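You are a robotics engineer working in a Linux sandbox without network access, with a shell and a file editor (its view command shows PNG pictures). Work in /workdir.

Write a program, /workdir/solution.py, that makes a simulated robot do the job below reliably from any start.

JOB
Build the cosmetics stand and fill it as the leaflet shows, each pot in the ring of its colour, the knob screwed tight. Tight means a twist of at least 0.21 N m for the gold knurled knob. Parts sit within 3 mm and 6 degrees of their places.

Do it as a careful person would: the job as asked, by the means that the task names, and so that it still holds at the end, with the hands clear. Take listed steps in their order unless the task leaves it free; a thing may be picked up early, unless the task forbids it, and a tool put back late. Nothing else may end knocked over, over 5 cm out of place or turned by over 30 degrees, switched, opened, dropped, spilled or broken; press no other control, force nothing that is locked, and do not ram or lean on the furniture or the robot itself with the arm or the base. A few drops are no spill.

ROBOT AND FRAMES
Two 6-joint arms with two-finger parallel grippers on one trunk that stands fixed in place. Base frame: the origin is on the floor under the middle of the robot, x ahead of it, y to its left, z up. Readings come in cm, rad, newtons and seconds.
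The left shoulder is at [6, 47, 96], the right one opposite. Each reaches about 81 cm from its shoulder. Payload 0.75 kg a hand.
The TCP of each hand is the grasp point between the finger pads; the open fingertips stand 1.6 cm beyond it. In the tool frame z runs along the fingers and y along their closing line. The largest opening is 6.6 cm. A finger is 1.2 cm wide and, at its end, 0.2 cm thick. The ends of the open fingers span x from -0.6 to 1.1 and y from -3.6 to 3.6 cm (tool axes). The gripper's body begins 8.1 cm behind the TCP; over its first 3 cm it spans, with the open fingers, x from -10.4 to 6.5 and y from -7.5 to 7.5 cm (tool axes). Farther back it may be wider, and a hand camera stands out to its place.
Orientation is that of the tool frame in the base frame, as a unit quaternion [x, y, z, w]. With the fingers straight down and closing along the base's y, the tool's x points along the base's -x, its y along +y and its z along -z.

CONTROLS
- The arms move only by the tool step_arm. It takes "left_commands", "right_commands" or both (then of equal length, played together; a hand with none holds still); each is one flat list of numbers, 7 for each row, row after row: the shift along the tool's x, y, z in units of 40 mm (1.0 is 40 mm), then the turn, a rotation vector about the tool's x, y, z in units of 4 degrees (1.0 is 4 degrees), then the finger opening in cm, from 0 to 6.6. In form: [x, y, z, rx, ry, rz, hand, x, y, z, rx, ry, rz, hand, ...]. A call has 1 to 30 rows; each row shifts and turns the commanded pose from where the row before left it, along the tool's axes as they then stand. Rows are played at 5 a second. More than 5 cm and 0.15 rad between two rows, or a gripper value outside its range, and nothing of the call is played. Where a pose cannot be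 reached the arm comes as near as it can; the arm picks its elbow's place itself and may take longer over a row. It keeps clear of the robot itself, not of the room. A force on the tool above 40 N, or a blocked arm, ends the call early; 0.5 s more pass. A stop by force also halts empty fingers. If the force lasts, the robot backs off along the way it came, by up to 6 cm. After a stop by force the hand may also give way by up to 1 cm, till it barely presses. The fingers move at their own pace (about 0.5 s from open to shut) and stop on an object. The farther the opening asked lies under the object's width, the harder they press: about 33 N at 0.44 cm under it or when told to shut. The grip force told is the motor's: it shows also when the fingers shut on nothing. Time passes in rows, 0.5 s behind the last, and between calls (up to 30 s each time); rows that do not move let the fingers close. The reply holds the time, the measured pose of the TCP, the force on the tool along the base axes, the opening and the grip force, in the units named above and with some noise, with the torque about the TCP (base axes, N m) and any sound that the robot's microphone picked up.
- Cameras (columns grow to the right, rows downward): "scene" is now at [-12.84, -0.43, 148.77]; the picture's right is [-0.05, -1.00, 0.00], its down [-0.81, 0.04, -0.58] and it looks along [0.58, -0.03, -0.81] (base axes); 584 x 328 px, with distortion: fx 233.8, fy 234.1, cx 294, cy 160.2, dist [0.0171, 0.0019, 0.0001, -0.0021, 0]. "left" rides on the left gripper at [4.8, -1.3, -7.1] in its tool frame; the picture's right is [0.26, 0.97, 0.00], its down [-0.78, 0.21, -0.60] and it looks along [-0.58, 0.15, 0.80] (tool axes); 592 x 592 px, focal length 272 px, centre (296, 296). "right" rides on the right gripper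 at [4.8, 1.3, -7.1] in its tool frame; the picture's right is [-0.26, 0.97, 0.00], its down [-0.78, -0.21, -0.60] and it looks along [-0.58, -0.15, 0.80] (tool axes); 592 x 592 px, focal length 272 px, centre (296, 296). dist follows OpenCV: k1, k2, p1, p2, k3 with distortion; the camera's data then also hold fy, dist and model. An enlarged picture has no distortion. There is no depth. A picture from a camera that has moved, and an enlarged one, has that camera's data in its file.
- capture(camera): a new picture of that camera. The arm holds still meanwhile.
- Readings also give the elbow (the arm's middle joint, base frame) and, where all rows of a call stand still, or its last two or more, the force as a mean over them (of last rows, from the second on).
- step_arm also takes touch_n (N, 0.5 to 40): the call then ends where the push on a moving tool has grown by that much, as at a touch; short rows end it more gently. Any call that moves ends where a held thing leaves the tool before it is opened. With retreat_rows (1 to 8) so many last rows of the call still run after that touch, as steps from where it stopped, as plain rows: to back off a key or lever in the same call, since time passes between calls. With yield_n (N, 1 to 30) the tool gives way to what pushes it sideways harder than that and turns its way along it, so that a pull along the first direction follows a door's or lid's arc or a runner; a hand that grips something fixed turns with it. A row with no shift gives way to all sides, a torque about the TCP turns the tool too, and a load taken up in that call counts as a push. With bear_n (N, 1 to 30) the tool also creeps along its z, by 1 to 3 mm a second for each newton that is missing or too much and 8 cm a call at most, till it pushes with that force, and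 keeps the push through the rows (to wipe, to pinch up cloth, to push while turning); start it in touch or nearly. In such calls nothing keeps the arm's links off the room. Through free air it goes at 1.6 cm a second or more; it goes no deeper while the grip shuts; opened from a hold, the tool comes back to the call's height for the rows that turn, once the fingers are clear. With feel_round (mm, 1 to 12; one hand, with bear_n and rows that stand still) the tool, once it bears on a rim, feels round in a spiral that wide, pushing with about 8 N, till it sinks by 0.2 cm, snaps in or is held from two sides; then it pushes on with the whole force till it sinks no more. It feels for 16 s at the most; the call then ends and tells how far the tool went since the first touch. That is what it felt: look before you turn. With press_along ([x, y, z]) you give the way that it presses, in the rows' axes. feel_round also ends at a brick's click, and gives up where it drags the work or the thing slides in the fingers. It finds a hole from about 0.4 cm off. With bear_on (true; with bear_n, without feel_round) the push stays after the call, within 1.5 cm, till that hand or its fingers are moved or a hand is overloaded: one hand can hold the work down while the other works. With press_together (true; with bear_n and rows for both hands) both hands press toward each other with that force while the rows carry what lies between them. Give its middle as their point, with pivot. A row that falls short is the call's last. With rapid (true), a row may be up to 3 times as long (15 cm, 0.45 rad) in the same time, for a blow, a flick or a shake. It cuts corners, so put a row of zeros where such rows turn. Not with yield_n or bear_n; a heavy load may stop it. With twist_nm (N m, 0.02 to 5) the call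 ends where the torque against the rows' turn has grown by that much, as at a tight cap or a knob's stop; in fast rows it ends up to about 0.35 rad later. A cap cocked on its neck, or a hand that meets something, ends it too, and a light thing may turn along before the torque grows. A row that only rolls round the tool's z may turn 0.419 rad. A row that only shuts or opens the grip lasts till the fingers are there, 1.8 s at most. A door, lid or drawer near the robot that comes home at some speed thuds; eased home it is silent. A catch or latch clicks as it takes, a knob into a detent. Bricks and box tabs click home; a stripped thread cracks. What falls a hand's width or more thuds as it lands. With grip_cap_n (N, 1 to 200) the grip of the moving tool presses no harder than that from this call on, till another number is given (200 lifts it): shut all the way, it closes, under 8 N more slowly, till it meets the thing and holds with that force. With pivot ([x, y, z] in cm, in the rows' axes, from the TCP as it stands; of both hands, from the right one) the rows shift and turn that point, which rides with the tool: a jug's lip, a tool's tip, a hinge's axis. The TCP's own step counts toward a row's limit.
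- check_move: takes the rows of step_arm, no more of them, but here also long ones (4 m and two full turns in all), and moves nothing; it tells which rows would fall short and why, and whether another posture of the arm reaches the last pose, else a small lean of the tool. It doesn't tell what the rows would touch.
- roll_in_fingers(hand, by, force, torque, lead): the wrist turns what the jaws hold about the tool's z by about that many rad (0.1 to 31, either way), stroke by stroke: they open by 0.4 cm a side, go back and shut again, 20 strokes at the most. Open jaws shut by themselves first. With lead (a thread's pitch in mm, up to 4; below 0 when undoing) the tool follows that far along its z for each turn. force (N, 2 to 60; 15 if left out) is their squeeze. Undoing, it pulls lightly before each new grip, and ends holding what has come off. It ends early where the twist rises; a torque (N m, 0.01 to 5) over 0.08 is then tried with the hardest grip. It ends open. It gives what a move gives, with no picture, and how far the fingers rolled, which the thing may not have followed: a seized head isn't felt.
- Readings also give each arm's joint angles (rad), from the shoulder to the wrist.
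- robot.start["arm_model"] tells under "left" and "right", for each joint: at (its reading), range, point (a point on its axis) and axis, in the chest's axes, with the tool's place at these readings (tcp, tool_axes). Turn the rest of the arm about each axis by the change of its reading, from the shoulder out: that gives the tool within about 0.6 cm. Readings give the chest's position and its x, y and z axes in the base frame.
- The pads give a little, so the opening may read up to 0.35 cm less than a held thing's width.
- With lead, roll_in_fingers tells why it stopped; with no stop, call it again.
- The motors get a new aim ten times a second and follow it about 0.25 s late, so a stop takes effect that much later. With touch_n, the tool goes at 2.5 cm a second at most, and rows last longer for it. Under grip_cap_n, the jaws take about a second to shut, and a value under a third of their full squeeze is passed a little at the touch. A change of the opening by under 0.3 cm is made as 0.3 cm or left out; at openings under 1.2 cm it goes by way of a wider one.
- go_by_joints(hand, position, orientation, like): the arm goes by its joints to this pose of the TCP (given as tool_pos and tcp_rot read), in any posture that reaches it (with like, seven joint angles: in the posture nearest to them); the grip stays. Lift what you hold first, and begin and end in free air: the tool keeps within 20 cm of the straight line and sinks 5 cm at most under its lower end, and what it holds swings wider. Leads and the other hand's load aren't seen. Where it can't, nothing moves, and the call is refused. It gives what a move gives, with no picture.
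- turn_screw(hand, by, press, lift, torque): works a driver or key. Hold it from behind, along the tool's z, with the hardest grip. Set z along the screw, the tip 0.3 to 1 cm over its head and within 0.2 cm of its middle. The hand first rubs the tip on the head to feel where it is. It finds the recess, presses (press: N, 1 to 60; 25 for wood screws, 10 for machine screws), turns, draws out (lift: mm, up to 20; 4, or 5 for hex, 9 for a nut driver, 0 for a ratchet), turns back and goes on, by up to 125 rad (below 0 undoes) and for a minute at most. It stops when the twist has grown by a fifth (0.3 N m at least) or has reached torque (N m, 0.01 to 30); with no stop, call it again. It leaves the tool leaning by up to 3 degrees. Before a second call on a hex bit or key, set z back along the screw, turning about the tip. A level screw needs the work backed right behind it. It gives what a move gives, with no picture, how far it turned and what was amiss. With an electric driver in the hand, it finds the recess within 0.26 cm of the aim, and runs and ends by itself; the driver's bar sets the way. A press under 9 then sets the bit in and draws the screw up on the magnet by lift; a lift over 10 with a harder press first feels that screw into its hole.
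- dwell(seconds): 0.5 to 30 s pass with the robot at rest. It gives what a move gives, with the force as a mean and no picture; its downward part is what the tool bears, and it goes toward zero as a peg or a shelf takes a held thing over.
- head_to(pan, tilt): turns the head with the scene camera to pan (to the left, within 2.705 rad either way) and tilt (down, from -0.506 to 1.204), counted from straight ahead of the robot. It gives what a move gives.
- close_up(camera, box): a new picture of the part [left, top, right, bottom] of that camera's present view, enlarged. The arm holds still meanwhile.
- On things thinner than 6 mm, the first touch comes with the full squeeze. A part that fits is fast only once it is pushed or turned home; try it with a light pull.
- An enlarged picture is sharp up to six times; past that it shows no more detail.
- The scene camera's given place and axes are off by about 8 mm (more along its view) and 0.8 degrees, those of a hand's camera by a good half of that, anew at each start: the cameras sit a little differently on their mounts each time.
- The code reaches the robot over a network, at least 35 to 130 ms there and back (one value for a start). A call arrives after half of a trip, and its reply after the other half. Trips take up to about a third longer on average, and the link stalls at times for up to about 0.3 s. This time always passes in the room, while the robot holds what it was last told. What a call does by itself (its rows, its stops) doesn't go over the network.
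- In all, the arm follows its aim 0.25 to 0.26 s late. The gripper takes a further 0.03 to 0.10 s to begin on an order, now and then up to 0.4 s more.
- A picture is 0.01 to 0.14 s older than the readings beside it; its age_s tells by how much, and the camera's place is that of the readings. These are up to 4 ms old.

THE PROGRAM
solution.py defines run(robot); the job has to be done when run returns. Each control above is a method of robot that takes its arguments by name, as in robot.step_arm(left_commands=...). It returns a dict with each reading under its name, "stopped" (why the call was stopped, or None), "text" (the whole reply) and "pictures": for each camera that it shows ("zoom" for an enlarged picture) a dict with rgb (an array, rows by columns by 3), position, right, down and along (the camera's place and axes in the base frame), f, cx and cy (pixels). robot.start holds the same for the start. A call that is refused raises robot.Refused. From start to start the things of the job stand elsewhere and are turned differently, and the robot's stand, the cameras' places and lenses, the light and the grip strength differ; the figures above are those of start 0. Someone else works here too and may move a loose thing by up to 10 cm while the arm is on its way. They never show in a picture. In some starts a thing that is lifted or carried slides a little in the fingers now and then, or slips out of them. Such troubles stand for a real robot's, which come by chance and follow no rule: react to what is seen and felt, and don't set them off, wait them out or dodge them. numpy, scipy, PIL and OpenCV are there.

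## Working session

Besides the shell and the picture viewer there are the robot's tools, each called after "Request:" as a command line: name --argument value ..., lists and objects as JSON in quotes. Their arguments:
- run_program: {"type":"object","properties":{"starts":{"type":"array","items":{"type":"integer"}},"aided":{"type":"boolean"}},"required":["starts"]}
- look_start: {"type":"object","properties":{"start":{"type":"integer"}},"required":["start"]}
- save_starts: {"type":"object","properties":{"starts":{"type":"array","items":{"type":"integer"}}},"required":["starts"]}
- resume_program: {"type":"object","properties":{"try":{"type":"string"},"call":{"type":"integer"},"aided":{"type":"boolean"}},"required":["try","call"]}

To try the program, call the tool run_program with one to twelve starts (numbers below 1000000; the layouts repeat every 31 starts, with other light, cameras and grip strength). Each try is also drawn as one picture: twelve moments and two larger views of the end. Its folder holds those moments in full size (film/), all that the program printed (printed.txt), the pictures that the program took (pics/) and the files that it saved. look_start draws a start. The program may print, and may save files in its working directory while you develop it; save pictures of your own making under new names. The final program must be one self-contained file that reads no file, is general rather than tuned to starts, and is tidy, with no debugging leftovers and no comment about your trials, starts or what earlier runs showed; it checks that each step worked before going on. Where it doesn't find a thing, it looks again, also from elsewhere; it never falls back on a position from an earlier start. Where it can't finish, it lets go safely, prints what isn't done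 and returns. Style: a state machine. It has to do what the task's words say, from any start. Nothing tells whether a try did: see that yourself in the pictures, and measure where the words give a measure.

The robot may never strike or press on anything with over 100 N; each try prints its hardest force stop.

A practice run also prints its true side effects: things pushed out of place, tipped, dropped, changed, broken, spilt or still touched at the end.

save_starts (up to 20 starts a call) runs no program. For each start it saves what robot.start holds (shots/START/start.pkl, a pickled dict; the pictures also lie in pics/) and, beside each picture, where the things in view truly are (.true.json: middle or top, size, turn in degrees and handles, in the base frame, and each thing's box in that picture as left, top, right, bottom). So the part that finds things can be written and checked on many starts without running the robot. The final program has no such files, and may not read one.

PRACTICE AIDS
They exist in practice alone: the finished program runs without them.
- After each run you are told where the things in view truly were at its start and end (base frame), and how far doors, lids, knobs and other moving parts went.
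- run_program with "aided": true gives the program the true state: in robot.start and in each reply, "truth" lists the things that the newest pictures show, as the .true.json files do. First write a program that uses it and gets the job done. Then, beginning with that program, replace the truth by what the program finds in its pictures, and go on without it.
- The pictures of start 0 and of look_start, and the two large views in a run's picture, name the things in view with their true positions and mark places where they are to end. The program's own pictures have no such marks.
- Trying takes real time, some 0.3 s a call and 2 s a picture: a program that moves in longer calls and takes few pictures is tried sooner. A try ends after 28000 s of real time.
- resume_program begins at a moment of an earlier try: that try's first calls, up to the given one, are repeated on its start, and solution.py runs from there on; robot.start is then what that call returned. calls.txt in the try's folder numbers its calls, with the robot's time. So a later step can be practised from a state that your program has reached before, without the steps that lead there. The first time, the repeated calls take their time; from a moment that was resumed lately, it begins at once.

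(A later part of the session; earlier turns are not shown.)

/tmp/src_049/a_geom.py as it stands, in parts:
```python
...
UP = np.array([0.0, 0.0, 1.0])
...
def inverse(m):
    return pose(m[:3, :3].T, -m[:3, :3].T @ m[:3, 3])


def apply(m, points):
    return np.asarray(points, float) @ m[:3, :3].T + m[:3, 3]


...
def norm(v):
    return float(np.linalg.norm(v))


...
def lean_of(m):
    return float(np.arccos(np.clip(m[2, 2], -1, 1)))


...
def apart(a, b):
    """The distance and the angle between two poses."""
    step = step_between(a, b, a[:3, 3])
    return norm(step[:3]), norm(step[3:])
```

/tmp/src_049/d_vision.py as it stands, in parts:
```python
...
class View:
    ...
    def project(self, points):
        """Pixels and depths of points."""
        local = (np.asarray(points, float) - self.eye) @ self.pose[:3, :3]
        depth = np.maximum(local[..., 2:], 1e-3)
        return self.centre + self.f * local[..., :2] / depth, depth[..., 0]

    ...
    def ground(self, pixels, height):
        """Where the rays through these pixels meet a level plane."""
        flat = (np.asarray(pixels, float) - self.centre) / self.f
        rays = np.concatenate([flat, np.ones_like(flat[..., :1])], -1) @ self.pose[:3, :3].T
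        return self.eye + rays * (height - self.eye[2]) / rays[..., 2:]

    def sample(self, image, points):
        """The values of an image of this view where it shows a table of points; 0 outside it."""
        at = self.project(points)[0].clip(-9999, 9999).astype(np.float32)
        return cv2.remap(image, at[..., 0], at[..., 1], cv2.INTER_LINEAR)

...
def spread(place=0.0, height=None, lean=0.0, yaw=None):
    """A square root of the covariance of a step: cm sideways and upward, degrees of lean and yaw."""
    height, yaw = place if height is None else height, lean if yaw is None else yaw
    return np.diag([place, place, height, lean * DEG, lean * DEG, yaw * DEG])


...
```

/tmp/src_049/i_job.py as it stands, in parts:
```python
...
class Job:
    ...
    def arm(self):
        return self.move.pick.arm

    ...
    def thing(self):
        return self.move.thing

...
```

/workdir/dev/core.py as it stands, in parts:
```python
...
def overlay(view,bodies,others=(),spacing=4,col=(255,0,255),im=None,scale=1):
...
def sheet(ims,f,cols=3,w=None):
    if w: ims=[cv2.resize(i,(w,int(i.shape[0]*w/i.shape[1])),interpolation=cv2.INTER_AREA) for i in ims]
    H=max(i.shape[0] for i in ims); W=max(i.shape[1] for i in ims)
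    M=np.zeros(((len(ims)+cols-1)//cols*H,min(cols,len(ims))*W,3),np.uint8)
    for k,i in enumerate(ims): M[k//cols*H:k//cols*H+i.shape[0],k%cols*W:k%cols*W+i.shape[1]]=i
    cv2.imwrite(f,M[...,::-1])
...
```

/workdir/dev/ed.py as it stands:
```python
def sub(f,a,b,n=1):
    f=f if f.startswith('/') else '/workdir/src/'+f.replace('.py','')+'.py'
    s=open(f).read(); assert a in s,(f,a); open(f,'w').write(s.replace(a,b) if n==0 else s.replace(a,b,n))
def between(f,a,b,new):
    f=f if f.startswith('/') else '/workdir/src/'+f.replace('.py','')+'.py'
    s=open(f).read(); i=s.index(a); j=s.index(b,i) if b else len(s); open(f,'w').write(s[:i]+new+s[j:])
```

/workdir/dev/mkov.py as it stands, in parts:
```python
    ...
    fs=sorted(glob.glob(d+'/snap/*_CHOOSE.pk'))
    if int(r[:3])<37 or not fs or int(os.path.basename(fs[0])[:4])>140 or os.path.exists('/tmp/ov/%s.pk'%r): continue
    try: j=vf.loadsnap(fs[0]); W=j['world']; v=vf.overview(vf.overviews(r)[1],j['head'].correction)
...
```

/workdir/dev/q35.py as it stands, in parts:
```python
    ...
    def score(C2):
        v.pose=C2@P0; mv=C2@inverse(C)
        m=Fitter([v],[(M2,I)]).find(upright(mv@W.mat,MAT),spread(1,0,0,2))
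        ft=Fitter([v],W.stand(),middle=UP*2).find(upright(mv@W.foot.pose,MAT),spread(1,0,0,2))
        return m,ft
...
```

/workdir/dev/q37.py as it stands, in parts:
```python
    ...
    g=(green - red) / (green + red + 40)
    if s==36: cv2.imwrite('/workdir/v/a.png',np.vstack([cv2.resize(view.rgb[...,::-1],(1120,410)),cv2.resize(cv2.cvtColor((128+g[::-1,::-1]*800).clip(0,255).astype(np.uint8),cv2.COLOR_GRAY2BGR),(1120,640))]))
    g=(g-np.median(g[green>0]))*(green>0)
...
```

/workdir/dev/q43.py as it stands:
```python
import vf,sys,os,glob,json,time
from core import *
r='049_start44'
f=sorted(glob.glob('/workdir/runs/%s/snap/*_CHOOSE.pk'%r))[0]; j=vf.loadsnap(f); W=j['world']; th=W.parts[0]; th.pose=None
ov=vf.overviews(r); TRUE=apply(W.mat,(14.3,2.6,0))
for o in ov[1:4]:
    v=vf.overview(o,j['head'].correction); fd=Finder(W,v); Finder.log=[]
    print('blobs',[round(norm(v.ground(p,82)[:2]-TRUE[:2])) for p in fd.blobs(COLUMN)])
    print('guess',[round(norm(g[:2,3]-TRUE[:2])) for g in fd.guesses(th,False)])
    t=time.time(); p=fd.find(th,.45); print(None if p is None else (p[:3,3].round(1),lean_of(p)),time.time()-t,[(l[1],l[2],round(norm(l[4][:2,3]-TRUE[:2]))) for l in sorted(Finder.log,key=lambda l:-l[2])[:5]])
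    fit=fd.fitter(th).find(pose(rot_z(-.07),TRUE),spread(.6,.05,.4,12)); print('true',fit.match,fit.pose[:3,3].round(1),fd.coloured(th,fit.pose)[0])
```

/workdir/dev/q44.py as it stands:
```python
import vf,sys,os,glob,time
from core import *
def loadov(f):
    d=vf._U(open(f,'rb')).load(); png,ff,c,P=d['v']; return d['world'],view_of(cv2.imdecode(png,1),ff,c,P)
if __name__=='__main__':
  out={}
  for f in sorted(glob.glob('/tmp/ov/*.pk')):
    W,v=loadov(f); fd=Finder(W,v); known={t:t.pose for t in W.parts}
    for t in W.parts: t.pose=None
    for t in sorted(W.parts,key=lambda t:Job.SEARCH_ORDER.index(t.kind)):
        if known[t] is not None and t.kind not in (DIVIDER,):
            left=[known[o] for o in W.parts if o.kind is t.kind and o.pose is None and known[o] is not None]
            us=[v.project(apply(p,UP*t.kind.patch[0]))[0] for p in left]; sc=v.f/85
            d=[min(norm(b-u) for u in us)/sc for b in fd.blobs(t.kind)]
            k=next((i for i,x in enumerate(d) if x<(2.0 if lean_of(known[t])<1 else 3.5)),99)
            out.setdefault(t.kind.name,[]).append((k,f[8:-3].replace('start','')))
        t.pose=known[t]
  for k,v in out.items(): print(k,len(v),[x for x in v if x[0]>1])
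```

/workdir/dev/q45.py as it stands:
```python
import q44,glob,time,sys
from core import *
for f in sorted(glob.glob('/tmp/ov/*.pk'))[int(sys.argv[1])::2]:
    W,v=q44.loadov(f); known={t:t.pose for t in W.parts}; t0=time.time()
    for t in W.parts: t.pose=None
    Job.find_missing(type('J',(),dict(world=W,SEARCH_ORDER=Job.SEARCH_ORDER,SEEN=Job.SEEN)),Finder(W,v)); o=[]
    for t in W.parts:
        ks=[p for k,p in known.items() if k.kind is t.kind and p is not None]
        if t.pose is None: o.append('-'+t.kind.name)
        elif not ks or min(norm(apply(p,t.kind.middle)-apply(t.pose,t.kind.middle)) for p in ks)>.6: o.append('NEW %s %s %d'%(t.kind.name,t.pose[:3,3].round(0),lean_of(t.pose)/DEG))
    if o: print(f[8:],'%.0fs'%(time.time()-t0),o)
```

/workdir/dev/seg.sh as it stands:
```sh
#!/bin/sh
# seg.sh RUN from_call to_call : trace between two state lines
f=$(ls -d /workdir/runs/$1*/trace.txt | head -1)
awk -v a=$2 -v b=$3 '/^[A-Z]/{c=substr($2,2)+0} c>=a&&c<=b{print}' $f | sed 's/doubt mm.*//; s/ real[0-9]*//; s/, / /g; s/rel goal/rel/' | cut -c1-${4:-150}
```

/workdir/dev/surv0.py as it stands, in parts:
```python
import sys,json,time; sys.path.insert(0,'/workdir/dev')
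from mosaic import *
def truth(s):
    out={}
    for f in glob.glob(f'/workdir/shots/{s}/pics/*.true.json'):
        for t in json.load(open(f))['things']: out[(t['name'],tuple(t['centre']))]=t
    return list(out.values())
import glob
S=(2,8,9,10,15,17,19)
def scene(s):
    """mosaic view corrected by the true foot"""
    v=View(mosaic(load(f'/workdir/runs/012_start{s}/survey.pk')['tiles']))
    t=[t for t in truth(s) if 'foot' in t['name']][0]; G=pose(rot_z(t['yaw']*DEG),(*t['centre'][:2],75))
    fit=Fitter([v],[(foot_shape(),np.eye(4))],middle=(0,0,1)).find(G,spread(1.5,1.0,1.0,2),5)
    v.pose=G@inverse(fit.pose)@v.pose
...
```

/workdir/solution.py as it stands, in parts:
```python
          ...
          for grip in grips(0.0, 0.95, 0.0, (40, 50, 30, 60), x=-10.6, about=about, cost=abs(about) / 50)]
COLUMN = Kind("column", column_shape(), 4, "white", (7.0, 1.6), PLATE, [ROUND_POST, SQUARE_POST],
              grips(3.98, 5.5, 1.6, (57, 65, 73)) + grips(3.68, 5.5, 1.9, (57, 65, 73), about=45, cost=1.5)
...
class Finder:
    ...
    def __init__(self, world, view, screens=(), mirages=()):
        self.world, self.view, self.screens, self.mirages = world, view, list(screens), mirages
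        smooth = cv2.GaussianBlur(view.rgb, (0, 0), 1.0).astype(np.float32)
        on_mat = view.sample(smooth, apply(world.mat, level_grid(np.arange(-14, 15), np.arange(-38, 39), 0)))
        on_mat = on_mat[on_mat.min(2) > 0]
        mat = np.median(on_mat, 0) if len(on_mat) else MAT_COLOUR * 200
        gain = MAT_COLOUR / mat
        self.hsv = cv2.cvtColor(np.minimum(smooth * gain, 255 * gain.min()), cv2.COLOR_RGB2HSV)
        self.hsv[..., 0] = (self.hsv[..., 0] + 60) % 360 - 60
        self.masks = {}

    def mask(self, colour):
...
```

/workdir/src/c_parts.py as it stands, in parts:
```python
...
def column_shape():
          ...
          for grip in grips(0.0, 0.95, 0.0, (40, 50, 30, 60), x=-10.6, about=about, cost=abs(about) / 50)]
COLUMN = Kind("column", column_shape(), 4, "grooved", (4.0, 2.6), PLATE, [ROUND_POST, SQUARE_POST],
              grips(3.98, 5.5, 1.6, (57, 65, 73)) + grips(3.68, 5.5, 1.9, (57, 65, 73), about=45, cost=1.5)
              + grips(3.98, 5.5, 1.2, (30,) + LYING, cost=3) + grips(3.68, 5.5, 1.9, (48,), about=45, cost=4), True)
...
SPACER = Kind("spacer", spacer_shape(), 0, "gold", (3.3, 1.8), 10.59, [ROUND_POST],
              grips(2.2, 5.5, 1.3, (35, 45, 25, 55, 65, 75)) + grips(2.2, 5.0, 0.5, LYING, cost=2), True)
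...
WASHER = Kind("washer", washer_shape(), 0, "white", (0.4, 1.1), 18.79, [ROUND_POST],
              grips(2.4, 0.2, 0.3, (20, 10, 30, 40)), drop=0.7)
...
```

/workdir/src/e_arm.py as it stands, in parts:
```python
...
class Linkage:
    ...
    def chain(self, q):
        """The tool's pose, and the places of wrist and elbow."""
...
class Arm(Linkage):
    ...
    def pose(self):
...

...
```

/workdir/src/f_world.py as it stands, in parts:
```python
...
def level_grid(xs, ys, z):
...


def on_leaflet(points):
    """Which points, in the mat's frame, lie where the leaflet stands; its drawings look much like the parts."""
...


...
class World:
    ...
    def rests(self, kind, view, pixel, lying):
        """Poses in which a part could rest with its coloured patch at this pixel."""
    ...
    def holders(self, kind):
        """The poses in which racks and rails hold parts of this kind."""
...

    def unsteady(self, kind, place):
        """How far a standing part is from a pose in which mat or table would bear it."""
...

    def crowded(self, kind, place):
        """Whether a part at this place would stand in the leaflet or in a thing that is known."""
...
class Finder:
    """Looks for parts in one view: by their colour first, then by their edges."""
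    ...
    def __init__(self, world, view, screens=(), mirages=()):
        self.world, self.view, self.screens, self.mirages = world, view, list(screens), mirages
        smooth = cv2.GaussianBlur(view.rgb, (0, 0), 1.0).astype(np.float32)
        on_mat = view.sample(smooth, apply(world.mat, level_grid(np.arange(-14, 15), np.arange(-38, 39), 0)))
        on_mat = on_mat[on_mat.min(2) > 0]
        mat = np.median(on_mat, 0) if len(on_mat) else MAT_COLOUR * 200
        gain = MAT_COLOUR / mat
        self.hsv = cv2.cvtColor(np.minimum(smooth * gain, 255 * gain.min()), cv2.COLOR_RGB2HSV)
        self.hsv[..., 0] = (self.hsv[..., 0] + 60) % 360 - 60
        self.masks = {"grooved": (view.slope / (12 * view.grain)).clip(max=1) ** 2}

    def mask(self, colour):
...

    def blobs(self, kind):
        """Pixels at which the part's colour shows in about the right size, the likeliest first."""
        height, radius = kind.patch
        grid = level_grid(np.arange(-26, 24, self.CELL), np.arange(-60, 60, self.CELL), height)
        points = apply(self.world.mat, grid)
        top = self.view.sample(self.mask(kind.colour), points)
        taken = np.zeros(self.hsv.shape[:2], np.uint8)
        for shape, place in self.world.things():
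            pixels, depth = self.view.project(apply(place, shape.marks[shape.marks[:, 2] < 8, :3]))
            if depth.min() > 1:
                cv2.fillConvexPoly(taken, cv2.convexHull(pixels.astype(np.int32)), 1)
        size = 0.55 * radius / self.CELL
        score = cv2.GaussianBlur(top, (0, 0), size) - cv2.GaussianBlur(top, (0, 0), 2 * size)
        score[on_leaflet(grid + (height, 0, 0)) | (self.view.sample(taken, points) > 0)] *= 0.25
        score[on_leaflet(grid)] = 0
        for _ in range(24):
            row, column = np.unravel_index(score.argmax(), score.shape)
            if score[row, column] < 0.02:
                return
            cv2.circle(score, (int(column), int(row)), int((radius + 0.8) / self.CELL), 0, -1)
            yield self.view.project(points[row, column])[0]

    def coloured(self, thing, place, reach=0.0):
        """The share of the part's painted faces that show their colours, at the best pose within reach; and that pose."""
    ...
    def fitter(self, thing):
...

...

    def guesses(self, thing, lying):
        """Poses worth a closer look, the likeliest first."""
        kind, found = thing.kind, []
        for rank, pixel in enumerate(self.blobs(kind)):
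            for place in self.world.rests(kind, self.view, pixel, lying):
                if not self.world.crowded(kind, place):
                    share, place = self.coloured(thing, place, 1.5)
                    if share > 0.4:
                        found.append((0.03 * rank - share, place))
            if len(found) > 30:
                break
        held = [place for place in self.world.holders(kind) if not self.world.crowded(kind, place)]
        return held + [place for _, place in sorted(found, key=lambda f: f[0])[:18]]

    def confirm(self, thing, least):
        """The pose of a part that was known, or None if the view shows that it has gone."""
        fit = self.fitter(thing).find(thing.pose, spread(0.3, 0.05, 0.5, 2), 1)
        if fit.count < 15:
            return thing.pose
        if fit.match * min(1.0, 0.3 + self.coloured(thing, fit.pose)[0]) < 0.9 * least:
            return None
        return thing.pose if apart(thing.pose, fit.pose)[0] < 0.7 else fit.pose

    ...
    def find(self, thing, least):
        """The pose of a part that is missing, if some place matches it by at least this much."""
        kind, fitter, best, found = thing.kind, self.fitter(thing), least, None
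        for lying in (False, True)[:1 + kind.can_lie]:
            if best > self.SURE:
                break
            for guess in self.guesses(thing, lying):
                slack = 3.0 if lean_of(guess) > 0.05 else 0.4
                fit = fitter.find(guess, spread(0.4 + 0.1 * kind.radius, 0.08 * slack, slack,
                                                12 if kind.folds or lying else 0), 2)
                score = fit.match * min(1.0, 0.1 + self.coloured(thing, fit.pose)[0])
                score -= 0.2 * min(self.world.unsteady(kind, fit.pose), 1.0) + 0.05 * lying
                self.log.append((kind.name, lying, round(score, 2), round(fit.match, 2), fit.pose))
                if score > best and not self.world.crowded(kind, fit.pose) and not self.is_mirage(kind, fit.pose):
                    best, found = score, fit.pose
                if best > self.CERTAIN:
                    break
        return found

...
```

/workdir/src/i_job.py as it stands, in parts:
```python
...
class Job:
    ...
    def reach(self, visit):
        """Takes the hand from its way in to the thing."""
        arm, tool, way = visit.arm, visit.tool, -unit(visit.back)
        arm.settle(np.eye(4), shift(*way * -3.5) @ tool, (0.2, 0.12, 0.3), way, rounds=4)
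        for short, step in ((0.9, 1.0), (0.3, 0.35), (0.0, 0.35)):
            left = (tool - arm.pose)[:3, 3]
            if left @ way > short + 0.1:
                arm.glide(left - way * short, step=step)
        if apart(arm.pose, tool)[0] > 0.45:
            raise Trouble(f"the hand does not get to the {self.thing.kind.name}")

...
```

```bash
cd /workdir/dev && python3 - <<'E'
import q44
from core import *
W,v=q44.loadov('/tmp/ov/049_start44.pk'); P=W.parts[0].pose; W.parts[0].pose=None; fd=Finder(W,v)
print(inverse(W.mat)@P)
for col,h,r in (('grooved',4,2.6),('white',7,1.6)):
    grid = level_grid(np.arange(-26, 24, .25), np.arange(-60, 60, .25), h); pts=apply(W.mat,grid); top=v.sample(fd.mask(col),pts); size=.55*r/.25
    sc=cv2.GaussianBlur(top,(0,0),size)-cv2.GaussianBlur(top,(0,0),2*size)
    print(sc[(np.arange(9,20)+26)*4][:,(np.arange(-3,8)+60)*4].round(2))
E
```

```text
[[ 0.99816461  0.06055923  0.         14.12107355]
 [-0.06055923  0.99816461  0.          2.62108737]
 [ 0.          0.          1.          0.        ]
 [ 0.          0.          0.          1.        ]]
[[-0.14 -0.13 -0.09 -0.01  0.06  0.1   0.07 -0.   -0.08 -0.13 -0.13]
 [-0.09 -0.1  -0.07 -0.02  0.04  0.08  0.06  0.01 -0.05 -0.08 -0.08]
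 [-0.05 -0.06 -0.04 -0.01  0.04  0.07  0.06  0.03 -0.01 -0.04 -0.04]
 [-0.06 -0.07 -0.06 -0.02  0.02  0.06  0.06  0.03 -0.01 -0.03 -0.04]
 [-0.1  -0.11 -0.09 -0.05  0.    0.05  0.06  0.04 -0.01 -0.04 -0.06]
 [-0.07 -0.08 -0.07 -0.03  0.01  0.06  0.08  0.06  0.02 -0.02 -0.05]
 [ 0.03  0.02  0.02  0.03  0.05  0.09  0.12  0.11  0.08  0.05  0.01]
 [ 0.11  0.09  0.08  0.08  0.1   0.14  0.16  0.16  0.14  0.11  0.06]
 [ 0.09  0.08  0.07  0.08  0.1   0.15  0.18  0.19  0.18  0.15  0.09]
 [ 0.03  0.02  0.01  0.01  0.05  0.11  0.16  0.18  0.18  0.16  0.1 ]
 [-0.03 -0.04 -0.05 -0.05 -0.02  0.04  0.09  0.11  0.13  0.13  0.09]]
[[-0.01 -0.03 -0.03 -0.02 -0.03 -0.03 -0.04 -0.01  0.03  0.04  0.02]
 [-0.07 -0.07 -0.06 -0.06 -0.07 -0.07 -0.07 -0.08 -0.07 -0.06 -0.04]
 [-0.13 -0.13 -0.12 -0.12 -0.12 -0.1  -0.09 -0.12 -0.11 -0.08 -0.07]
 [-0.09 -0.08 -0.09 -0.11 -0.1  -0.01  0.02 -0.08 -0.07 -0.   -0.04]
 [ 0.13  0.09  0.03 -0.01  0.03  0.14  0.16  0.03  0.02  0.15  0.04]
 [ 0.19  0.06 -0.05  0.01  0.11  0.15  0.15  0.06  0.01  0.17  0.08]
 [ 0.12 -0.01 -0.06  0.06  0.12  0.13  0.13  0.03 -0.07  0.11  0.08]
 [ 0.08  0.03  0.03  0.09  0.07  0.08  0.12  0.04 -0.03  0.13  0.1 ]
 [ 0.06  0.04  0.02  0.04  0.   -0.    0.07  0.06  0.07  0.19  0.12]
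 [ 0.04  0.02 -0.04 -0.05 -0.07 -0.07 -0.03 -0.    0.09  0.19  0.13]
 [ 0.03  0.02 -0.02 -0.07 -0.1  -0.12 -0.09 -0.02  0.08  0.18  0.14]]
```

```bash
cd /workdir/dev && python3 - <<'E'
from ed import *
sub('f_world',"""        self.masks = {"grooved": (view.slope / (12 * view.grain)).clip(max=1) ** 2}
""","""        self.masks = {}
""")
sub('c_parts',"""column_shape(), 4, "grooved", (4.0, 2.6)""","""column_shape(), 4, "white", (7.0, 1.6)""")
sub('f_world',"""        top = self.view.sample(self.mask(kind.colour), points)
""","""        top = self.view.sample(self.mask(kind.colour), points)
        if kind in (COLUMN, WASHER):      # their white is all edges, unlike that of paper or of a glare
            top *= cv2.dilate(self.view.sample((self.view.slope / (12 * self.view.grain)).clip(max=1) ** 2, points), None)
""")
sub('f_world',"""        score[on_leaflet(grid + (height, 0, 0)) | (self.view.sample(taken, points) > 0)] *= 0.25
""","""        score[self.view.sample(taken, points) > 0] *= 0.25
""")
E
python3 q44.py; python3 q43.py;python3 q45.py 0 & python3 q45.py 1; wait
```

```text
tray 40 []
dish 40 []
blue pot 39 []
purple pot 39 []
green pot 39 []
yellow pot 38 []
lipstick 157 []
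column 40 [(4, '049_44')]
spacer 40 []
washer 40 []
knob 38 []
blobs [21, 28, 15, 1, 30, 10, 7, 4, 24, 2, 34, 34, 17, 4, 25, 12, 23, 25, 19, 6, 13, 19, 4, 6]
guess [22, 23, 23, 28, 28, 28, 27, 27, 27, 15, 15, 15, 1, 1, 1, 0, 0, 0]
(array([66.5, 13.6, 75. ]), 0.00027554369722841373) 1.2708630561828613 [(False, 0.78, 0), (False, np.float64(0.61), 1), (False, 0.55, 1), (False, 0.54, 1), (False, np.float64(0.32), 16)]
true 0.7860901925888991 [66.5 13.6 75. ] 1.0
blobs [21, 28, 15, 31, 10, 1, 30, 32, 31, 6, 1, 27, 23, 34, 24, 34, 3, 17, 35, 25, 29, 12, 25, 34]
guess [22, 23, 23, 28, 28, 28, 15, 15, 15, 27, 27, 27, 32, 32, 32, 32, 32, 32]
None 2.750394582748413 [(False, np.float64(0.32), 16), (True, 0.31, 44), (True, np.float64(0.3), 22), (True, np.float64(0.3), 18), (True, 0.28, 35)]
true 0.7907670584586708 [66.5 13.6 75. ] 1.0
blobs [21, 28, 15, 30, 10, 1, 30, 32, 31, 6, 3, 1, 34, 27, 24, 34, 23, 34, 35, 17, 29, 24, 12, 25]
guess [22, 23, 23, 28, 28, 28, 27, 27, 27, 15, 15, 15, 32, 32, 32, 32, 32, 32]
None 2.7311389446258545 [(True, 0.32, 21), (False, np.float64(0.29), 15), (True, 0.28, 44), (True, 0.27, 35), (True, np.float64(0.27), 21)]
true 0.7884912339193557 [66.5 13.6 75. ] 1.0
038_start33.pk 4s ['-yellow pot']
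042_start22.pk 2s ['-purple pot']
047_start42.pk 10s ['-lipstick', '-lipstick', '-lipstick', 'NEW washer [47. 18. 76.] 0']
049_start44.pk 5s ['-column']
038_start46.pk 3s ['-blue pot']
042_start23.pk 2s ['-knob']
044_start54.pk 5s ['-green pot', '-yellow pot', '-knob']
049_start48.pk 6s ['NEW spacer [64. 14. 76.] 90']
```

```bash
cd /workdir/dev && cat > q46.py <<'E'
import q44,sys
from core import *
ims=[]
for r,name in [a.split(':') for a in sys.argv[1:]]:
    W,v=q44.loadov('/tmp/ov/%s.pk'%r); ths=[t for t in W.parts if name in t.kind.name]; print(r,[None if t.pose is None else t.pose[:3,3].round(1) for t in ths],'grain',round(v.grain,2))
    for t in ths: t.pose=None
    fd=Finder(W,v); Finder.log=[]; fd.find(ths[0],.45)
    L=sorted(Finder.log,key=lambda l:-l[3])[:5]
    for l in L: print('  ',l[1],float(l[2]),l[3],l[4][:3,3].round(1),'col %.2f'%fd.coloured(ths[0],l[4])[0])
    u=v.project(apply(L[0][4],ths[0].kind.middle))[0].astype(int); c=lambda im:cv2.resize(im[max(u[1]-60,0):u[1]+60,u[0]-60:u[0]+60],None,fx=3,fy=3,interpolation=cv2.INTER_CUBIC)
    ims+=[c(v.rgb),c(overlay(v,[(ths[0].kind.shape,L[0][4])],[],4))]
    p=v.project(apply(L[0][4],UP*ths[0].kind.patch[0]))[0].astype(int); print('  hsv',fd.hsv[p[1],p[0]])
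sheet(ims,'/workdir/v/a.png',4)
E
python3 q46.py 049_start48:spacer 047_start42:lipstick 038_start33:yellow 044_start54:yellow
```

```text
049_start48 [array([65.4, 14.4, 75. ])] grain 1.02
   True 0.68 0.75 [63.6 14.  76. ] col 0.88
   False 0.53 0.7 [63.8 14.1 75. ] col 0.66
   True 0.61 0.68 [71.1 15.4 75.1] col 0.88
   True 0.6 0.68 [70.1 15.2 76. ] col 0.86
   True 0.55 0.63 [62.6 13.9 76.2] col 0.85
  hsv [72.449646    0.5207563   0.37854296]
047_start42 [array([ 47.3, -20.9,  75. ]), None, None, None] grain 0.78
   False 0.51 0.65 [ 47.3 -20.9  75. ] col 0.68
   False 0.51 0.65 [ 47.3 -20.9  75. ] col 0.68
   True 0.35 0.62 [ 46.  -20.4  76. ] col 0.54
   False 0.32 0.6 [ 47.9 -33.8  74. ] col 0.77
   True 0.34 0.6 [ 51.5 -36.8  75. ] col 0.55
  hsv [-8.321594    0.58783096  0.30073613]
038_start33 [None] grain 1.12
   True 0.17 0.39 [ 47.4 -33.   77.1] col 0.47
   True 0.21 0.37 [ 49.2 -34.2  76. ] col 0.60
   False 0.03 0.33 [40.3 20.9 75. ] col 0.00
   True 0.17 0.33 [ 48.3 -33.3  77. ] col 0.55
   True 0.17 0.31 [ 53.3 -36.2  76. ] col 0.62
  hsv [39.07361    0.6317163  0.5015189]
044_start54 [None] grain 1.3
   True 0.3 0.67 [25.6 -3.5 75.9] col 0.42
   True 0.2 0.62 [20.2 -3.6 76.1] col 0.31
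   True 0.12 0.53 [20.5 -3.6 75.9] col 0.21
   True 0.33 0.47 [24.3 -6.  76. ] col 0.70
   True 0.35 0.46 [24.2 -0.8 76. ] col 0.77
  hsv [47.552986   0.8699236  0.1436087]
```

View /workdir/v/a.png

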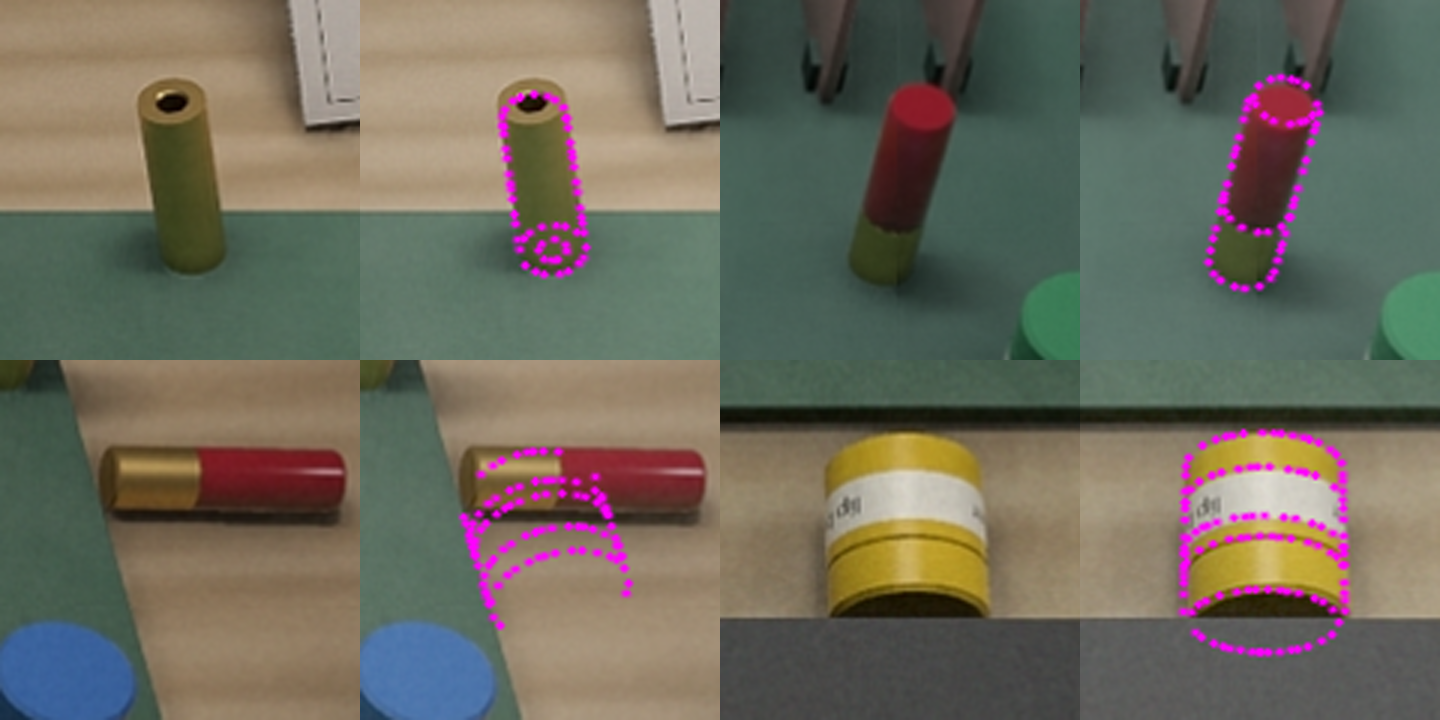

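```bash
cd /workdir/dev && python3 - <<'E'
from ed import *
between('f_world',"    def guesses(self, thing, lying):","    def confirm(","""    def guesses(self, thing, lying):
        \"\"\"Batches of poses that are worth a closer look, the likeliest first.\"\"\"
        kind, found = thing.kind, []
        yield [place for place in self.world.holders(kind) if not self.world.crowded(kind, place)]
        for rank, pixel in enumerate(chain(self.blobs(kind), [None])):
            if pixel is None or len(found) > 30:
                found.sort(key=lambda guess: guess[0])
                yield [place for _, place in found[:18]]
                del found[:18]
            for place in [] if pixel is None else self.world.rests(kind, self.view, pixel, lying):
                if not self.world.crowded(kind, place):
                    share, place = self.coloured(thing, place, 1.5)
                    if share > 0.4:
                        found.append((0.03 * rank - share, place))

""") if False else None
sub('f_world',"""            if len(found) > 30:
                break
""","""            if len(found) > (30 if lying else 60):
                break
""")
sub('f_world',"""key=lambda f: f[0])[:18]]""","""key=lambda f: f[0])[:18 if lying else 45]]""")
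sub('f_world',"""spread(0.4 + 0.1 * kind.radius,""","""spread(0.7 + 0.06 * kind.radius,""")
E
python3 q43.py | cut -c1-150 | grep -v -E "^(blobs|guess)";python3 q45.py 0 & python3 q45.py 1; wait
```

```text
(array([66.5, 13.6, 75. ]), 0.0002511129596208316) 1.3829214572906494 [(False, 0.78, 0), (False, np.float64(0.62), 1), (False, 0.56, 1), (False, 0.55,
true 0.7860901925888991 [66.5 13.6 75. ] 1.0
(array([66.5, 13.6, 75. ]), 0.00024249346983692757) 1.6983602046966553 [(False, 0.79, 0), (False, np.float64(0.29), 16), (False, np.float64(0.29), 14)
true 0.7907670584586708 [66.5 13.6 75. ] 1.0
(array([66.5, 13.6, 75. ]), 0.0002034902374274338) 1.5987801551818848 [(False, 0.79, 0), (False, np.float64(0.27), 13), (False, np.float64(0.26), 16),
true 0.7884912339193557 [66.5 13.6 75. ] 1.0
038_start33.pk 4s ['-yellow pot']
042_start22.pk 3s ['-purple pot']
047_start42.pk 10s ['-lipstick', '-lipstick', '-lipstick', 'NEW washer [47. 18. 76.] 0']
038_start46.pk 3s ['-blue pot']
042_start23.pk 3s ['-knob']
044_start54.pk 7s ['-green pot', '-yellow pot', '-knob']
047_start47.pk 3s ['NEW spacer [57. 15. 75.] 0']
049_start48.pk 6s ['NEW spacer [64. 14. 76.] 90']
```

```bash
cd /workdir/dev && python3 q46.py 049_start48:spacer 047_start47:spacer; python3 - <<'E'
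import q44
from core import *
W,v=q44.loadov('/tmp/ov/049_start48.pk'); th=[t for t in W.parts if t.kind is SPACER][0]; P=th.pose; th.pose=None; fd=Finder(W,v)
print((inverse(W.mat)@P)[:3,3],[ (g-P)[:3,3].round(1).tolist() for g in fd.guesses(th,False) if apart(g,P)[0]<6])
print([(v.ground(b,78.3)-P[:3,3]).round(1).tolist()[:2] for b in fd.blobs(SPACER)][:6])
f=fd.fitter(th).find(P,spread(.3,.03,.4,0)); print(f.match,fd.coloured(th,f.pose)[0],f.pose[:3,3],W.unsteady(SPACER,f.pose))
E
```

```text
049_start48 [array([65.4, 14.4, 75. ])] grain 1.02
   True 0.7 0.77 [63.5 14.  76.1] col 0.88
   False 0.53 0.69 [63.8 14.1 75. ] col 0.66
   True 0.62 0.69 [70.  15.2 76.1] col 0.86
   True 0.62 0.68 [71.1 15.4 75.1] col 0.88
   True 0.58 0.66 [62.8 13.9 76.1] col 0.85
  hsv [72.449646    0.5207563   0.37854296]
047_start47 [array([57.3, 15.5, 75. ])] grain 1.26
   False 0.74 0.94 [56.5 15.3 75. ] col 0.69
   False 0.74 0.93 [56.6 15.3 75. ] col 0.70
   False 0.4 0.45 [58.2 15.7 75. ] col 0.78
   False 0.25 0.36 [25.3 20.  74. ] col 0.58
   False -0.16 0.36 [62.8 -1.5 75. ] col 0.00
  hsv [73.38092     0.51525295  0.35798076]
[14.29697169 13.95132787 -0.00100151] [[2.6, 0.5, -1.0], [1.6, 0.3, -1.0], [1.2, 0.3, 0.0], [0.5, 0.0, 0.0], [-1.8, -0.2, 0.0]]
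[[2.2, 0.3], [-3.3, -0.7], [-0.3, 0.0], [-15.3, -57.6], [-0.6, -16.2], [-26.5, -49.8]]
0.6836970913048885 0.8442957261029411 [65.36978295 14.35314481 74.99872189] 0.0
```

```bash
cd /workdir/dev && python3 - <<'E'
from ed import *
between('f_world',"                slack = 3.0 if lean_of(guess) > 0.05 else 0.4","                score = fit.match * min","""                lean = 3.0 if lean_of(guess) > 0.05 else 0.4
                doubt = spread(0.7 + 0.06 * kind.radius, 0.24 if kind.can_lie else 0.08 * lean, lean, 12 * bool(kind.folds or lying))
                fit = fitter.find(guess, doubt, 2)
""")
E
python3 q46.py 049_start48:spacer 047_start42:lipstick; python3 q45.py 0 & python3 q45.py 1; wait
python3 - <<'E'
import q44,glob
from core import *
o=[]
for f in sorted(glob.glob('/tmp/ov/04[49]*.pk')):
    W,v=q44.loadov(f); known={t:t.pose for t in W.parts}
    for t in W.parts:
        if t.kind.can_lie and t.pose is not None and lean_of(t.pose)<.05:
            fit=Finder(W,v).fitter(t).find(t.pose,spread(.8,.24,.4,12*bool(t.kind.folds)),2); o.append((fit.pose-t.pose)[:3,3])
o=np.array(o); print(o.mean(0),o.std(0),np.abs(o).max(0))
E
```

```text
049_start48 [array([65.4, 14.4, 75. ])] grain 1.02
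   True 0.7 0.77 [63.5 14.  76.1] col 0.88
   True 0.62 0.69 [70.  15.2 76.1] col 0.86
   False 0.52 0.68 [63.8 14.1 75. ] col 0.66
   True 0.62 0.68 [71.1 15.4 75.1] col 0.88
   True 0.58 0.66 [62.8 13.9 76.1] col 0.85
  hsv [72.449646    0.5207563   0.37854296]
047_start42 [array([ 47.3, -20.9,  75. ]), None, None, None] grain 0.78
   True 0.41 0.72 [ 46.2 -20.4  76.1] col 0.54
   False 0.54 0.7 [ 47.3 -20.9  75. ] col 0.68
   True 0.31 0.7 [ 55.3 -23.8  76. ] col 0.41
   False 0.54 0.69 [ 47.3 -20.9  75. ] col 0.68
   False 0.38 0.68 [ 47.9 -33.8  73.9] col 0.75
  hsv [-8.088379    0.5947004   0.30583334]
038_start33.pk 4s ['-yellow pot']
042_start22.pk 3s ['-purple pot']
047_start42.pk 12s ['NEW lipstick [ 47. -33.  75.] 0', 'NEW lipstick [ 52. -37.  74.] 0', '-lipstick', 'NEW washer [47. 18. 76.] 0']
038_start46.pk 4s ['-blue pot']
042_start23.pk 3s ['-knob']
044_start54.pk 7s ['-green pot', '-yellow pot', '-knob']
047_start47.pk 3s ['NEW spacer [57. 15. 75.] 0']
049_start48.pk 6s ['NEW spacer [64. 14. 76.] 90']
[-0.00836158 -0.00496798 -0.00684783] [0.08317431 0.02572153 0.01566908] [0.70501203 0.26338013 0.08090677]
```

```bash
cd /workdir/dev && python3 - <<'E'
from ed import *
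between('f_world',"                lean = 3.0 if lean_of(guess) > 0.05 else 0.4","                score = fit.match * min","""                slack = 3.0 if lean_of(guess) > 0.05 else 0.4
                doubt = spread(0.7 + 0.06 * kind.radius, 0.08 * slack, slack, 12 if kind.folds or lying else 0)
                fit = fitter.find(guess, doubt, 2)
""")
E
cd ..; cat runs/04[79]_*/printed.txt | grep -v "^done" | sed -E 's/(left|right)/X/; s/(blue|purple|green|yellow) //; s/[0-9]+(\.[0-9]+)?/N/g' | cut -c1-110 | sort | uniq -c | sort -rn; cat dev/tr.sh dev/sg.sh; grep -B8 "does not get to" runs/049_start76/trace.txt | cut -c1-150 | head -42
```

```text
     24 choose: there is no way to move the knob
     13 choose: there is no way to move the washer
     12 choose: there is no way to move the column
     10 choose: there is no way to move the divider
      5 haul: the X arm stopped: stopped in row N (left hand): the force on the tool passed its limit at N N (the read
      3 pick: the hand does not get to the lipstick
      3 pick: the divider is not where it was
      3 line_up: the divider does not come to rest over its place
      2 release: the tray is not in its place
      2 release: the divider is not in its place
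      2 not done: N x knob
      2 locate: the stand's foot is not to be seen
      2 haul: the stand is not where it was
      1 pick: the pot is not well in the hand
      1 pick: the hand does not get to the spacer
      1 pick: the hand does not get to the pot
      1 pick: the hand does not get to the knob
      1 not done: N x washer, N x knob
      1 not done: N x divider, N x tray, N x lipstick, N x spacer, N x dish, N x washer, N x knob
      1 not done: N x column, N x pot, N x purple pot, N x green pot, N x yellow pot, N x divider, N x tray, N x lipst
      1 insert: the tray does not go in
      1 haul: the X arm stopped: stopped in row N (right hand): the force on the tool passed its limit at N N (the rea
      1 carry: the spacer has slipped out
#!/bin/sh
# tr.sh RUN [pattern]: short trace
f=$(ls -d /workdir/runs/$1*/trace.txt | head -1); grep -E "${2:-^PICK|^HAUL|^PUSH|TROUBLE|^END|^REPLAN|^SEARCH}" $f | cut -c1-170
#!/bin/sh
# sg.sh RUN from to : compact trace
/workdir/dev/seg.sh $1 $2 $3 400 | grep -v "^CHOOSE\|^SURVEY" | sed -E 's/^ +//; s/ moved//; s/glide //; s/-0\.0([] ])/0\1/g; s/([[ ])0\.0([] ])/\10\2/g; s/([[ -])0\./\1./g; s/\.0([] ])/\1/g; s/ w [0-9.]+//; s/ n[0-9]+//; s/rounds //; s/ miss//' | cut -c1-${4:-120}
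   fit285 tray m0.89 n2280 moved [-0.05, 0.1, 0.03] [-0.4, -0.4, -0.7] doubt mm [0.03, 0.04, 0.05]
SURVEY c790 t1105 real1870 
CHOOSE c797 t1111 real1878 
PICK c797 t1111 real1879 lipstick r35 cost 1.1 from [46.5, -31.5, 75.0] lean 0
   fit286 lipstick m0.70 n227 moved [-0.11, -0.08, -0.02] [-0.1, 0.2, -0.0] doubt mm [0.42, 0.32, 0.5]
   settle True rounds 2 miss [-0.03, 0.01, -0.12] [-0.1, 0.1, -0.0]
   glide c802 [-1.12, -1.05, -2.24] got [-1.18, -1.05, -2.9] F [13.0, 6.0, -2.0] w 3.6 
   glide c803 [-0.31, -0.36, -0.07] got [-0.52, -0.48, -0.5] F [17.0, 7.0, -6.0] w 3.6 
  TROUBLE the hand does not get to the lipstick
--
   fit299 lipstick m0.82 n288 moved [-0.0, 0.06, -0.01] [0.0, -0.2, -0.0] doubt mm [0.14, 0.14, 0.24]
SURVEY c840 t1170 real1959 
CHOOSE c847 t1175 real1966 
PICK c847 t1175 real1967 lipstick r35 cost 1.2 from [44.5, -25.0, 75.0] lean 0
   fit300 lipstick m0.73 n227 moved [-0.04, -0.07, -0.0] [-0.3, 0.3, 0.0] doubt mm [0.32, 0.39, 0.48]
   settle True rounds 4 miss [-0.01, -0.06, 0.13] [0.1, 0.0, -0.1]
   glide c854 [-0.68, -1.23, -2.03] got [-0.87, -1.2, -2.75] F [11.0, 9.0, -2.0] w 3.59 
   glide c855 [-0.08, -0.48, -0.02] got [-0.33, -0.56, -0.55] F [16.0, 12.0, -6.0] w 3.59 
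  TROUBLE the hand does not get to the lipstick
--
   fit326 lipstick m0.86 n279 moved [-0.05, 0.04, -0.01] [0.1, -0.0, -0.0] doubt mm [0.08, 0.22, 0.19]
SURVEY c927 t1284 real2121 
CHOOSE c934 t1288 real2127 
PICK c934 t1288 real2128 lipstick r12 cost 1.7 from [41.5, -38.9, 74.0] lean 0
   fit327 lipstick m0.81 n228 moved [-0.06, -0.01, 0.08] [-0.0, -0.3, 0.0] doubt mm [0.22, 0.05, 0.51]
   settle True rounds 2 miss [-0.01, -0.07, -0.01] [0.1, -0.2, -0.2]
   glide c939 [0.5, 0.2, -2.55] got [0.28, 0.4, -2.69] F [-2.0, -0.0, 4.0] w 3.57 
   glide c940 [0.35, -0.17, -0.45] got [-0.08, 0.05, -0.73] F [-9.0, -0.0, 3.0] w 3.57 
  TROUBLE the hand does not get to the lipstick
--
   swing c1151 off 2.3 cm 2.3 deg got [-0.01, -0.11, 0.07] dt 1.4
CHOOSE c1158 t1571 real2599 
PICK c1158 t1571 real2599 knob r0 cost 0.7 from [28.9, 6.7, 74.0] lean 0
   fit378 knob m0.69 n326 moved [0.01, 0.04, 0.02] [0.0, 0.2, -0.0] doubt mm [0.08, 0.06, 0.27]
   settle False rounds 4 miss [-0.05, -0.1, -0.14] [0.4, 0.1, 0.3]
   glide c1165 [-0.11, 0.04, -2.74] got [-0.3, 0.38, -2.37] F [1.0, 3.0, 5.0] w 4.57 
   glide c1166 [0.18, -0.35, -0.97] got [-0.1, -0.26, -1.0] F [1.0, 4.0, 4.0] w 4.57 
   glide c1167 [0.28, -0.08, -0.27] got [0.03, -0.29, -0.68] F [-8.0, -17.0, 2.0] w 4.57 
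  TROUBLE the hand does not get to the knob
```

```bash
cd /workdir/dev && python3 - <<'E'
from ed import *
sub('i_job',"""        if apart(arm.pose, tool)[0] > 0.45:""","""        if norm((inverse(tool) @ arm.pose)[:3, 3] / (0.55, 0.5, 0.75)) > 1:""")
E
cd ..; for r in 049_start48 049_start50 049_start60; do grep -B8 "TROUBLE the .* arm stopped" runs/$r/trace.txt | grep -v "fit\|settle\|grip\|SURVEY\|CHOOSE" | cut -c1-330 | sed 's/(the reading.*//' | head -12; done
```

```text
   glide c265 [0.72, -0.98, -2.21] got [0.77, -0.86, -2.23] F [-10.0, 11.0, -1.0] w 2.36 
   glide c266 [0.14, -0.35, -0.49] got [0.2, -0.23, -0.49] F [-10.0, 12.0, -0.0] w 2.36 
   glide c267 [0.04, -0.23, -0.26] got [0.11, -0.12, -0.25] F [-10.0, 12.0, -0.0] w 2.36 
   glide c269 [0.0, 0.0, 4.0] got [-0.02, 0.02, 2.77] F [-11.0, 15.0, -9.0] w 0.8 
   glide c270 [0.0, 0.0, 1.23] got [0.02, -0.04, 1.25] F [-12.0, 13.0, -11.0] w 0.8 
   steer c271 miss [1.98, 0.21, -3.63] [0.3, 4.0, 0.5] dq [-0.055, -0.003, 0.115, 0.021, -0.066, -0.053] F [-10.0, 10.0, -6.0]
  TROUBLE the left arm stopped: stopped in row 7 (left hand): the force on the tool passed its limit at 40 N 
--
   glide c771 [1.63, -0.56, -1.94] got [1.67, -0.54, -1.93] F [-7.0, 11.0, 1.0] w 2.41 
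   glide c772 [0.36, -0.17, -0.43] got [0.35, -0.13, -0.5] F [-8.0, 11.0, 1.0] w 2.41 
   glide c773 [0.21, -0.11, -0.15] got [0.22, -0.14, -0.16] F [-8.0, 12.0, 0.0] w 2.41 
   glide c775 [0.0, 0.0, 2.5] got [-0.31, 0.19, 0.1] F [-7.0, 12.0, -12.0] w 0.8 
   glide c512 [-0.8, 1.74, -2.03] got [-0.81, 1.85, -2.02] F [-4.0, -4.0, 4.0] w 2.37 
   glide c513 [-0.19, 0.27, -0.44] got [-0.2, 0.36, -0.4] F [-1.0, -2.0, 3.0] w 2.37 
   glide c514 [-0.08, 0.1, -0.26] got [-0.04, 0.12, -0.27] F [0.0, -1.0, 4.0] w 2.37 
   glide c516 [0.0, 0.0, 2.5] got [-0.29, -0.44, 0.35] F [-8.0, -7.0, -11.0] w 0.81 
   glide c517 [0.0, 0.0, 2.15] got [0.0, -0.02, 1.04] F [1.0, 0.0, -14.0] w 0.81 
   glide c518 [0.0, 0.0, 1.11] got [0.02, 0.04, 0.74] F [4.0, 4.0, -15.0] w 0.81 
   steer c520 miss [4.13, 5.63, -1.97] [-24.6, 3.4, -24.4] dq [0.342, -0.008, 0.072, -1.284, -0.557, 2.264] F [-0.0, 4.0, -1.0]
  TROUBLE the right arm stopped: stopped in row 11 (right hand): the force on the tool passed its limit at 40 N 
   glide c480 [1.16, 0.16, -2.28] got [1.06, 0.08, -2.19] F [0.0, -1.0, 3.0] w 2.45 
   glide c481 [0.4, 0.1, -0.6] got [0.43, 0.06, -0.84] F [-3.0, 6.0, 2.0] w 2.45 
   glide c483 [0.0, 0.0, 2.5] got [-0.37, 0.56, 0.46] F [-6.0, 13.0, -12.0] w 0.79 
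   glide c484 [0.0, 0.0, 2.04] got [-0.01, 0.02, 1.6] F [-3.0, 6.0, -13.0] w 0.79 
   steer c486 miss [2.46, -3.38, -2.09] [-13.5, 2.4, -23.8] dq [0.27, -0.012, 0.084, -0.824, -0.334, 2.046] F [4.0, -5.0, 2.0]
  TROUBLE the left arm stopped: stopped in row 13 (left hand): the force on the tool passed its limit at 40 N 
```

```bash
cd /workdir; for r in 049_start48 049_start50 049_start60; do grep "arm stopped" runs/$r/printed.txt | cut -c1-700; grep -B14 "TROUBLE the .* arm stopped" runs/$r/trace.txt | grep HAUL; done; grep -A9 "c775" runs/049_start48/trace.txt | cut -c1-200; grep -E "^(271|520)[^0-9]" runs/049_start48/calls.txt | cut -c1-300
```

```text
haul: the left arm stopped: stopped in row 7 (left hand): the force on the tool passed its limit at 40 N (the readings are from after the stop); the commanded pose is now the measured one
haul: the left arm stopped: stopped in row 29 (left hand): the force on the tool passed its limit at 40 N (the readings are from after the stop); the commanded pose is now the measured one
HAUL c260 t335 real495 HAUL l30 to (42,-1) +0
HAUL c766 t996 real1521 HAUL l45 to (46,-2) -60
haul: the right arm stopped: stopped in row 11 (right hand): the force on the tool passed its limit at 40 N (the readings are from after the stop); the commanded pose is now the measured one
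HAUL c505 t689 real1123 HAUL r45 to (37,0) -120
haul: the left arm stopped: stopped in row 13 (left hand): the force on the tool passed its limit at 40 N (the readings are from after the stop); the commanded pose is now the measured one
HAUL c475 t606 real924 HAUL l30 to (35,1) -120
   glide c775 [0.0, 0.0, 2.5] got [-0.31, 0.19, 0.1] F [-7.0, 12.0, -12.0] w 0.8 
   glide c776 [0.0, 0.0, 2.4] got [-0.02, 0.0, 1.05] F [-2.0, 2.0, -15.0] w 0.8 
   glide c777 [0.0, 0.0, 1.35] got [0.05, -0.06, 0.92] F [2.0, -2.0, -17.0] w 0.8 
   steer c778 miss [0.41, -0.34, -1.66] [-1.6, 2.1, -0.9] dq [0.262, -0.002, 0.067, -1.185, -0.128, 1.843] F [2.0, 0.0, -4.0]
  TROUBLE the left arm stopped: stopped in row 29 (left hand): the force on the tool passed its limit at 40 N (the readings are from after the stop); the commanded pose is now the measured one
RECOVER c778 t1024 real1558 
   glide c781 [0.0, 0.0, -0.5] got [0.09, -0.06, -0.27] F [-1.0, 1.0, -1.0] w 0.8 
   grip 2.4000000000000004 -> 2.39 0.0 tool moved [-0.03, -0.02, 0.03]
   glide c783 [-0.99, 4.72, 5.77] got [-0.87, 4.2, 5.4] F [13.0, -12.0, -2.0] w 2.39 
SURVEY c783 t1031 real1572 
271 352.5 s step_arm
520 683.2 s close_up
```

```bash
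cd /workdir; for f in runs/0[2-4]*/printed.txt; do grep -H -E "slipped|left the|leaves" $f; done | sed -E 's/runs.//; s/.printed.txt//; s/stopped in row [0-9]+//' | cut -c1-150; ls -d runs/03[7-9]* runs/04* | wc -l
```

```text
037_start1:carry: the right arm stopped:  (right hand): the held thing left the tool; the commanded pose is now the measured one
038_start34:screw: the hand has left the knob's middle
041_start41:haul: the left arm stopped:  (left hand): the held thing left the tool; the commanded pose is now the measured one
042_start20:pick: the left arm stopped:  (left hand): the held thing left the tool; the commanded pose is now the measured one
042_start22:pick: the right arm stopped:  (right hand): the held thing left the tool; the commanded pose is now the measured one
042_start24:haul: the right arm stopped:  (right hand): the held thing left the tool; the commanded pose is now the measured one
044_start27:haul: the left arm stopped:  (left hand): the held thing left the tool; the commanded pose is now the measured one
044_start54:pick: the right arm stopped:  (right hand): the held thing left the tool; the commanded pose is now the measured one
044_start54:pick: the left arm stopped:  (left hand): the held thing left the tool; the commanded pose is now the measured one
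049_start63:carry: the spacer has slipped out
46
```

```bash
cd /workdir; for f in runs/03[7-9]*/trace.txt runs/04*/trace.txt; do awk -v f=$f '/^(PICK|HAUL|PUSH)/{last=$0} /TROUBLE.*(slipped|left the tool)/{print f, last}' $f; done | sed -E 's/runs.//; s/.trace.txt//; s/real[0-9]+//' | cut -c1-120; cat runs/03[7-9]*/trace.txt runs/04*/trace.txt | grep -E "^(PICK|HAUL)" | sed -E 's/ASIDE //; s/(blue|purple|green|yellow) //' | awk '{print $5}' | sort | uniq -c;  for f in runs/03[7-9]*/trace.txt runs/04*/trace.txt; do awk -v f=$f '/^(PICK|HAUL|PUSH)/{last=$5" "$6} /^REPLAN/{print last}' $f; done | sed -E 's/ASIDE //; s/(blue|purple|green|yellow) //' | awk '{print $1}' | sort | uniq -c
```

```text
037_start1 PICK c333 t423  blue pot r20 cost 3.7 from [35.8, -32.0, 74.0] lean 0
041_start41 HAUL c897 t1328  HAUL l45 to (54,1) +72
042_start20 PICK c958 t1320  knob l0 cost 0.3 from [46.4, 36.1, 75.0] lean 0
042_start22 PICK c256 t369  blue pot r30 cost 2.1 from [37.8, -23.6, 75.0] lean 0
042_start24 HAUL c450 t587  HAUL r30 to (38,1) -97
044_start27 HAUL c176 t247  HAUL l30 to (46,-2) +0
044_start54 PICK c213 t296  blue pot r30 cost 2.3 from [42.9, -27.7, 75.0] lean 0
044_start54 PICK c745 t1031  tray l35 cost 4.6 from [54.1, 35.8, 75.0] lean 0
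049_start63 PICK c765 t1036  spacer l35 cost 1.3 from [47.3, 37.2, 75.0] lean 0
    182 HAUL
     42 column
     36 dish
    176 divider
     62 knob
    167 lipstick
    196 pot
     38 spacer
     40 tray
     37 washer
      3 column
      1 dish
     29 divider
      6 lipstick
     11 pot
      1 spacer
      2 tray
     21 washer
```

```bash
cd /workdir/dev && unset V; (timeout 570 python3 sim.py $(seq 1000 1020) > /tmp/s0.txt 2>&1 &) ; timeout 570 python3 sim.py $(seq 1021 1030) 2013 2018 2010 2012 2004 2008 2020 2025 2017 2000 2011 > /tmp/s1.txt 2>&1; sleep 5; cat /tmp/s0.txt /tmp/s1.txt | awk 'NF>3||$3>30{print;next}{printf "%s ",$1}'
```

```text
1000 1001 1002 1003 1004 1005 1006 1007 1008 1009 1010 1011 1012 1013 1014 1015 1016 1017 1018 1021 1022 1023 1024 1025 1026 1027 1028 1029 1030 2013 2018 2010 2012 2004 2008 2020 
```

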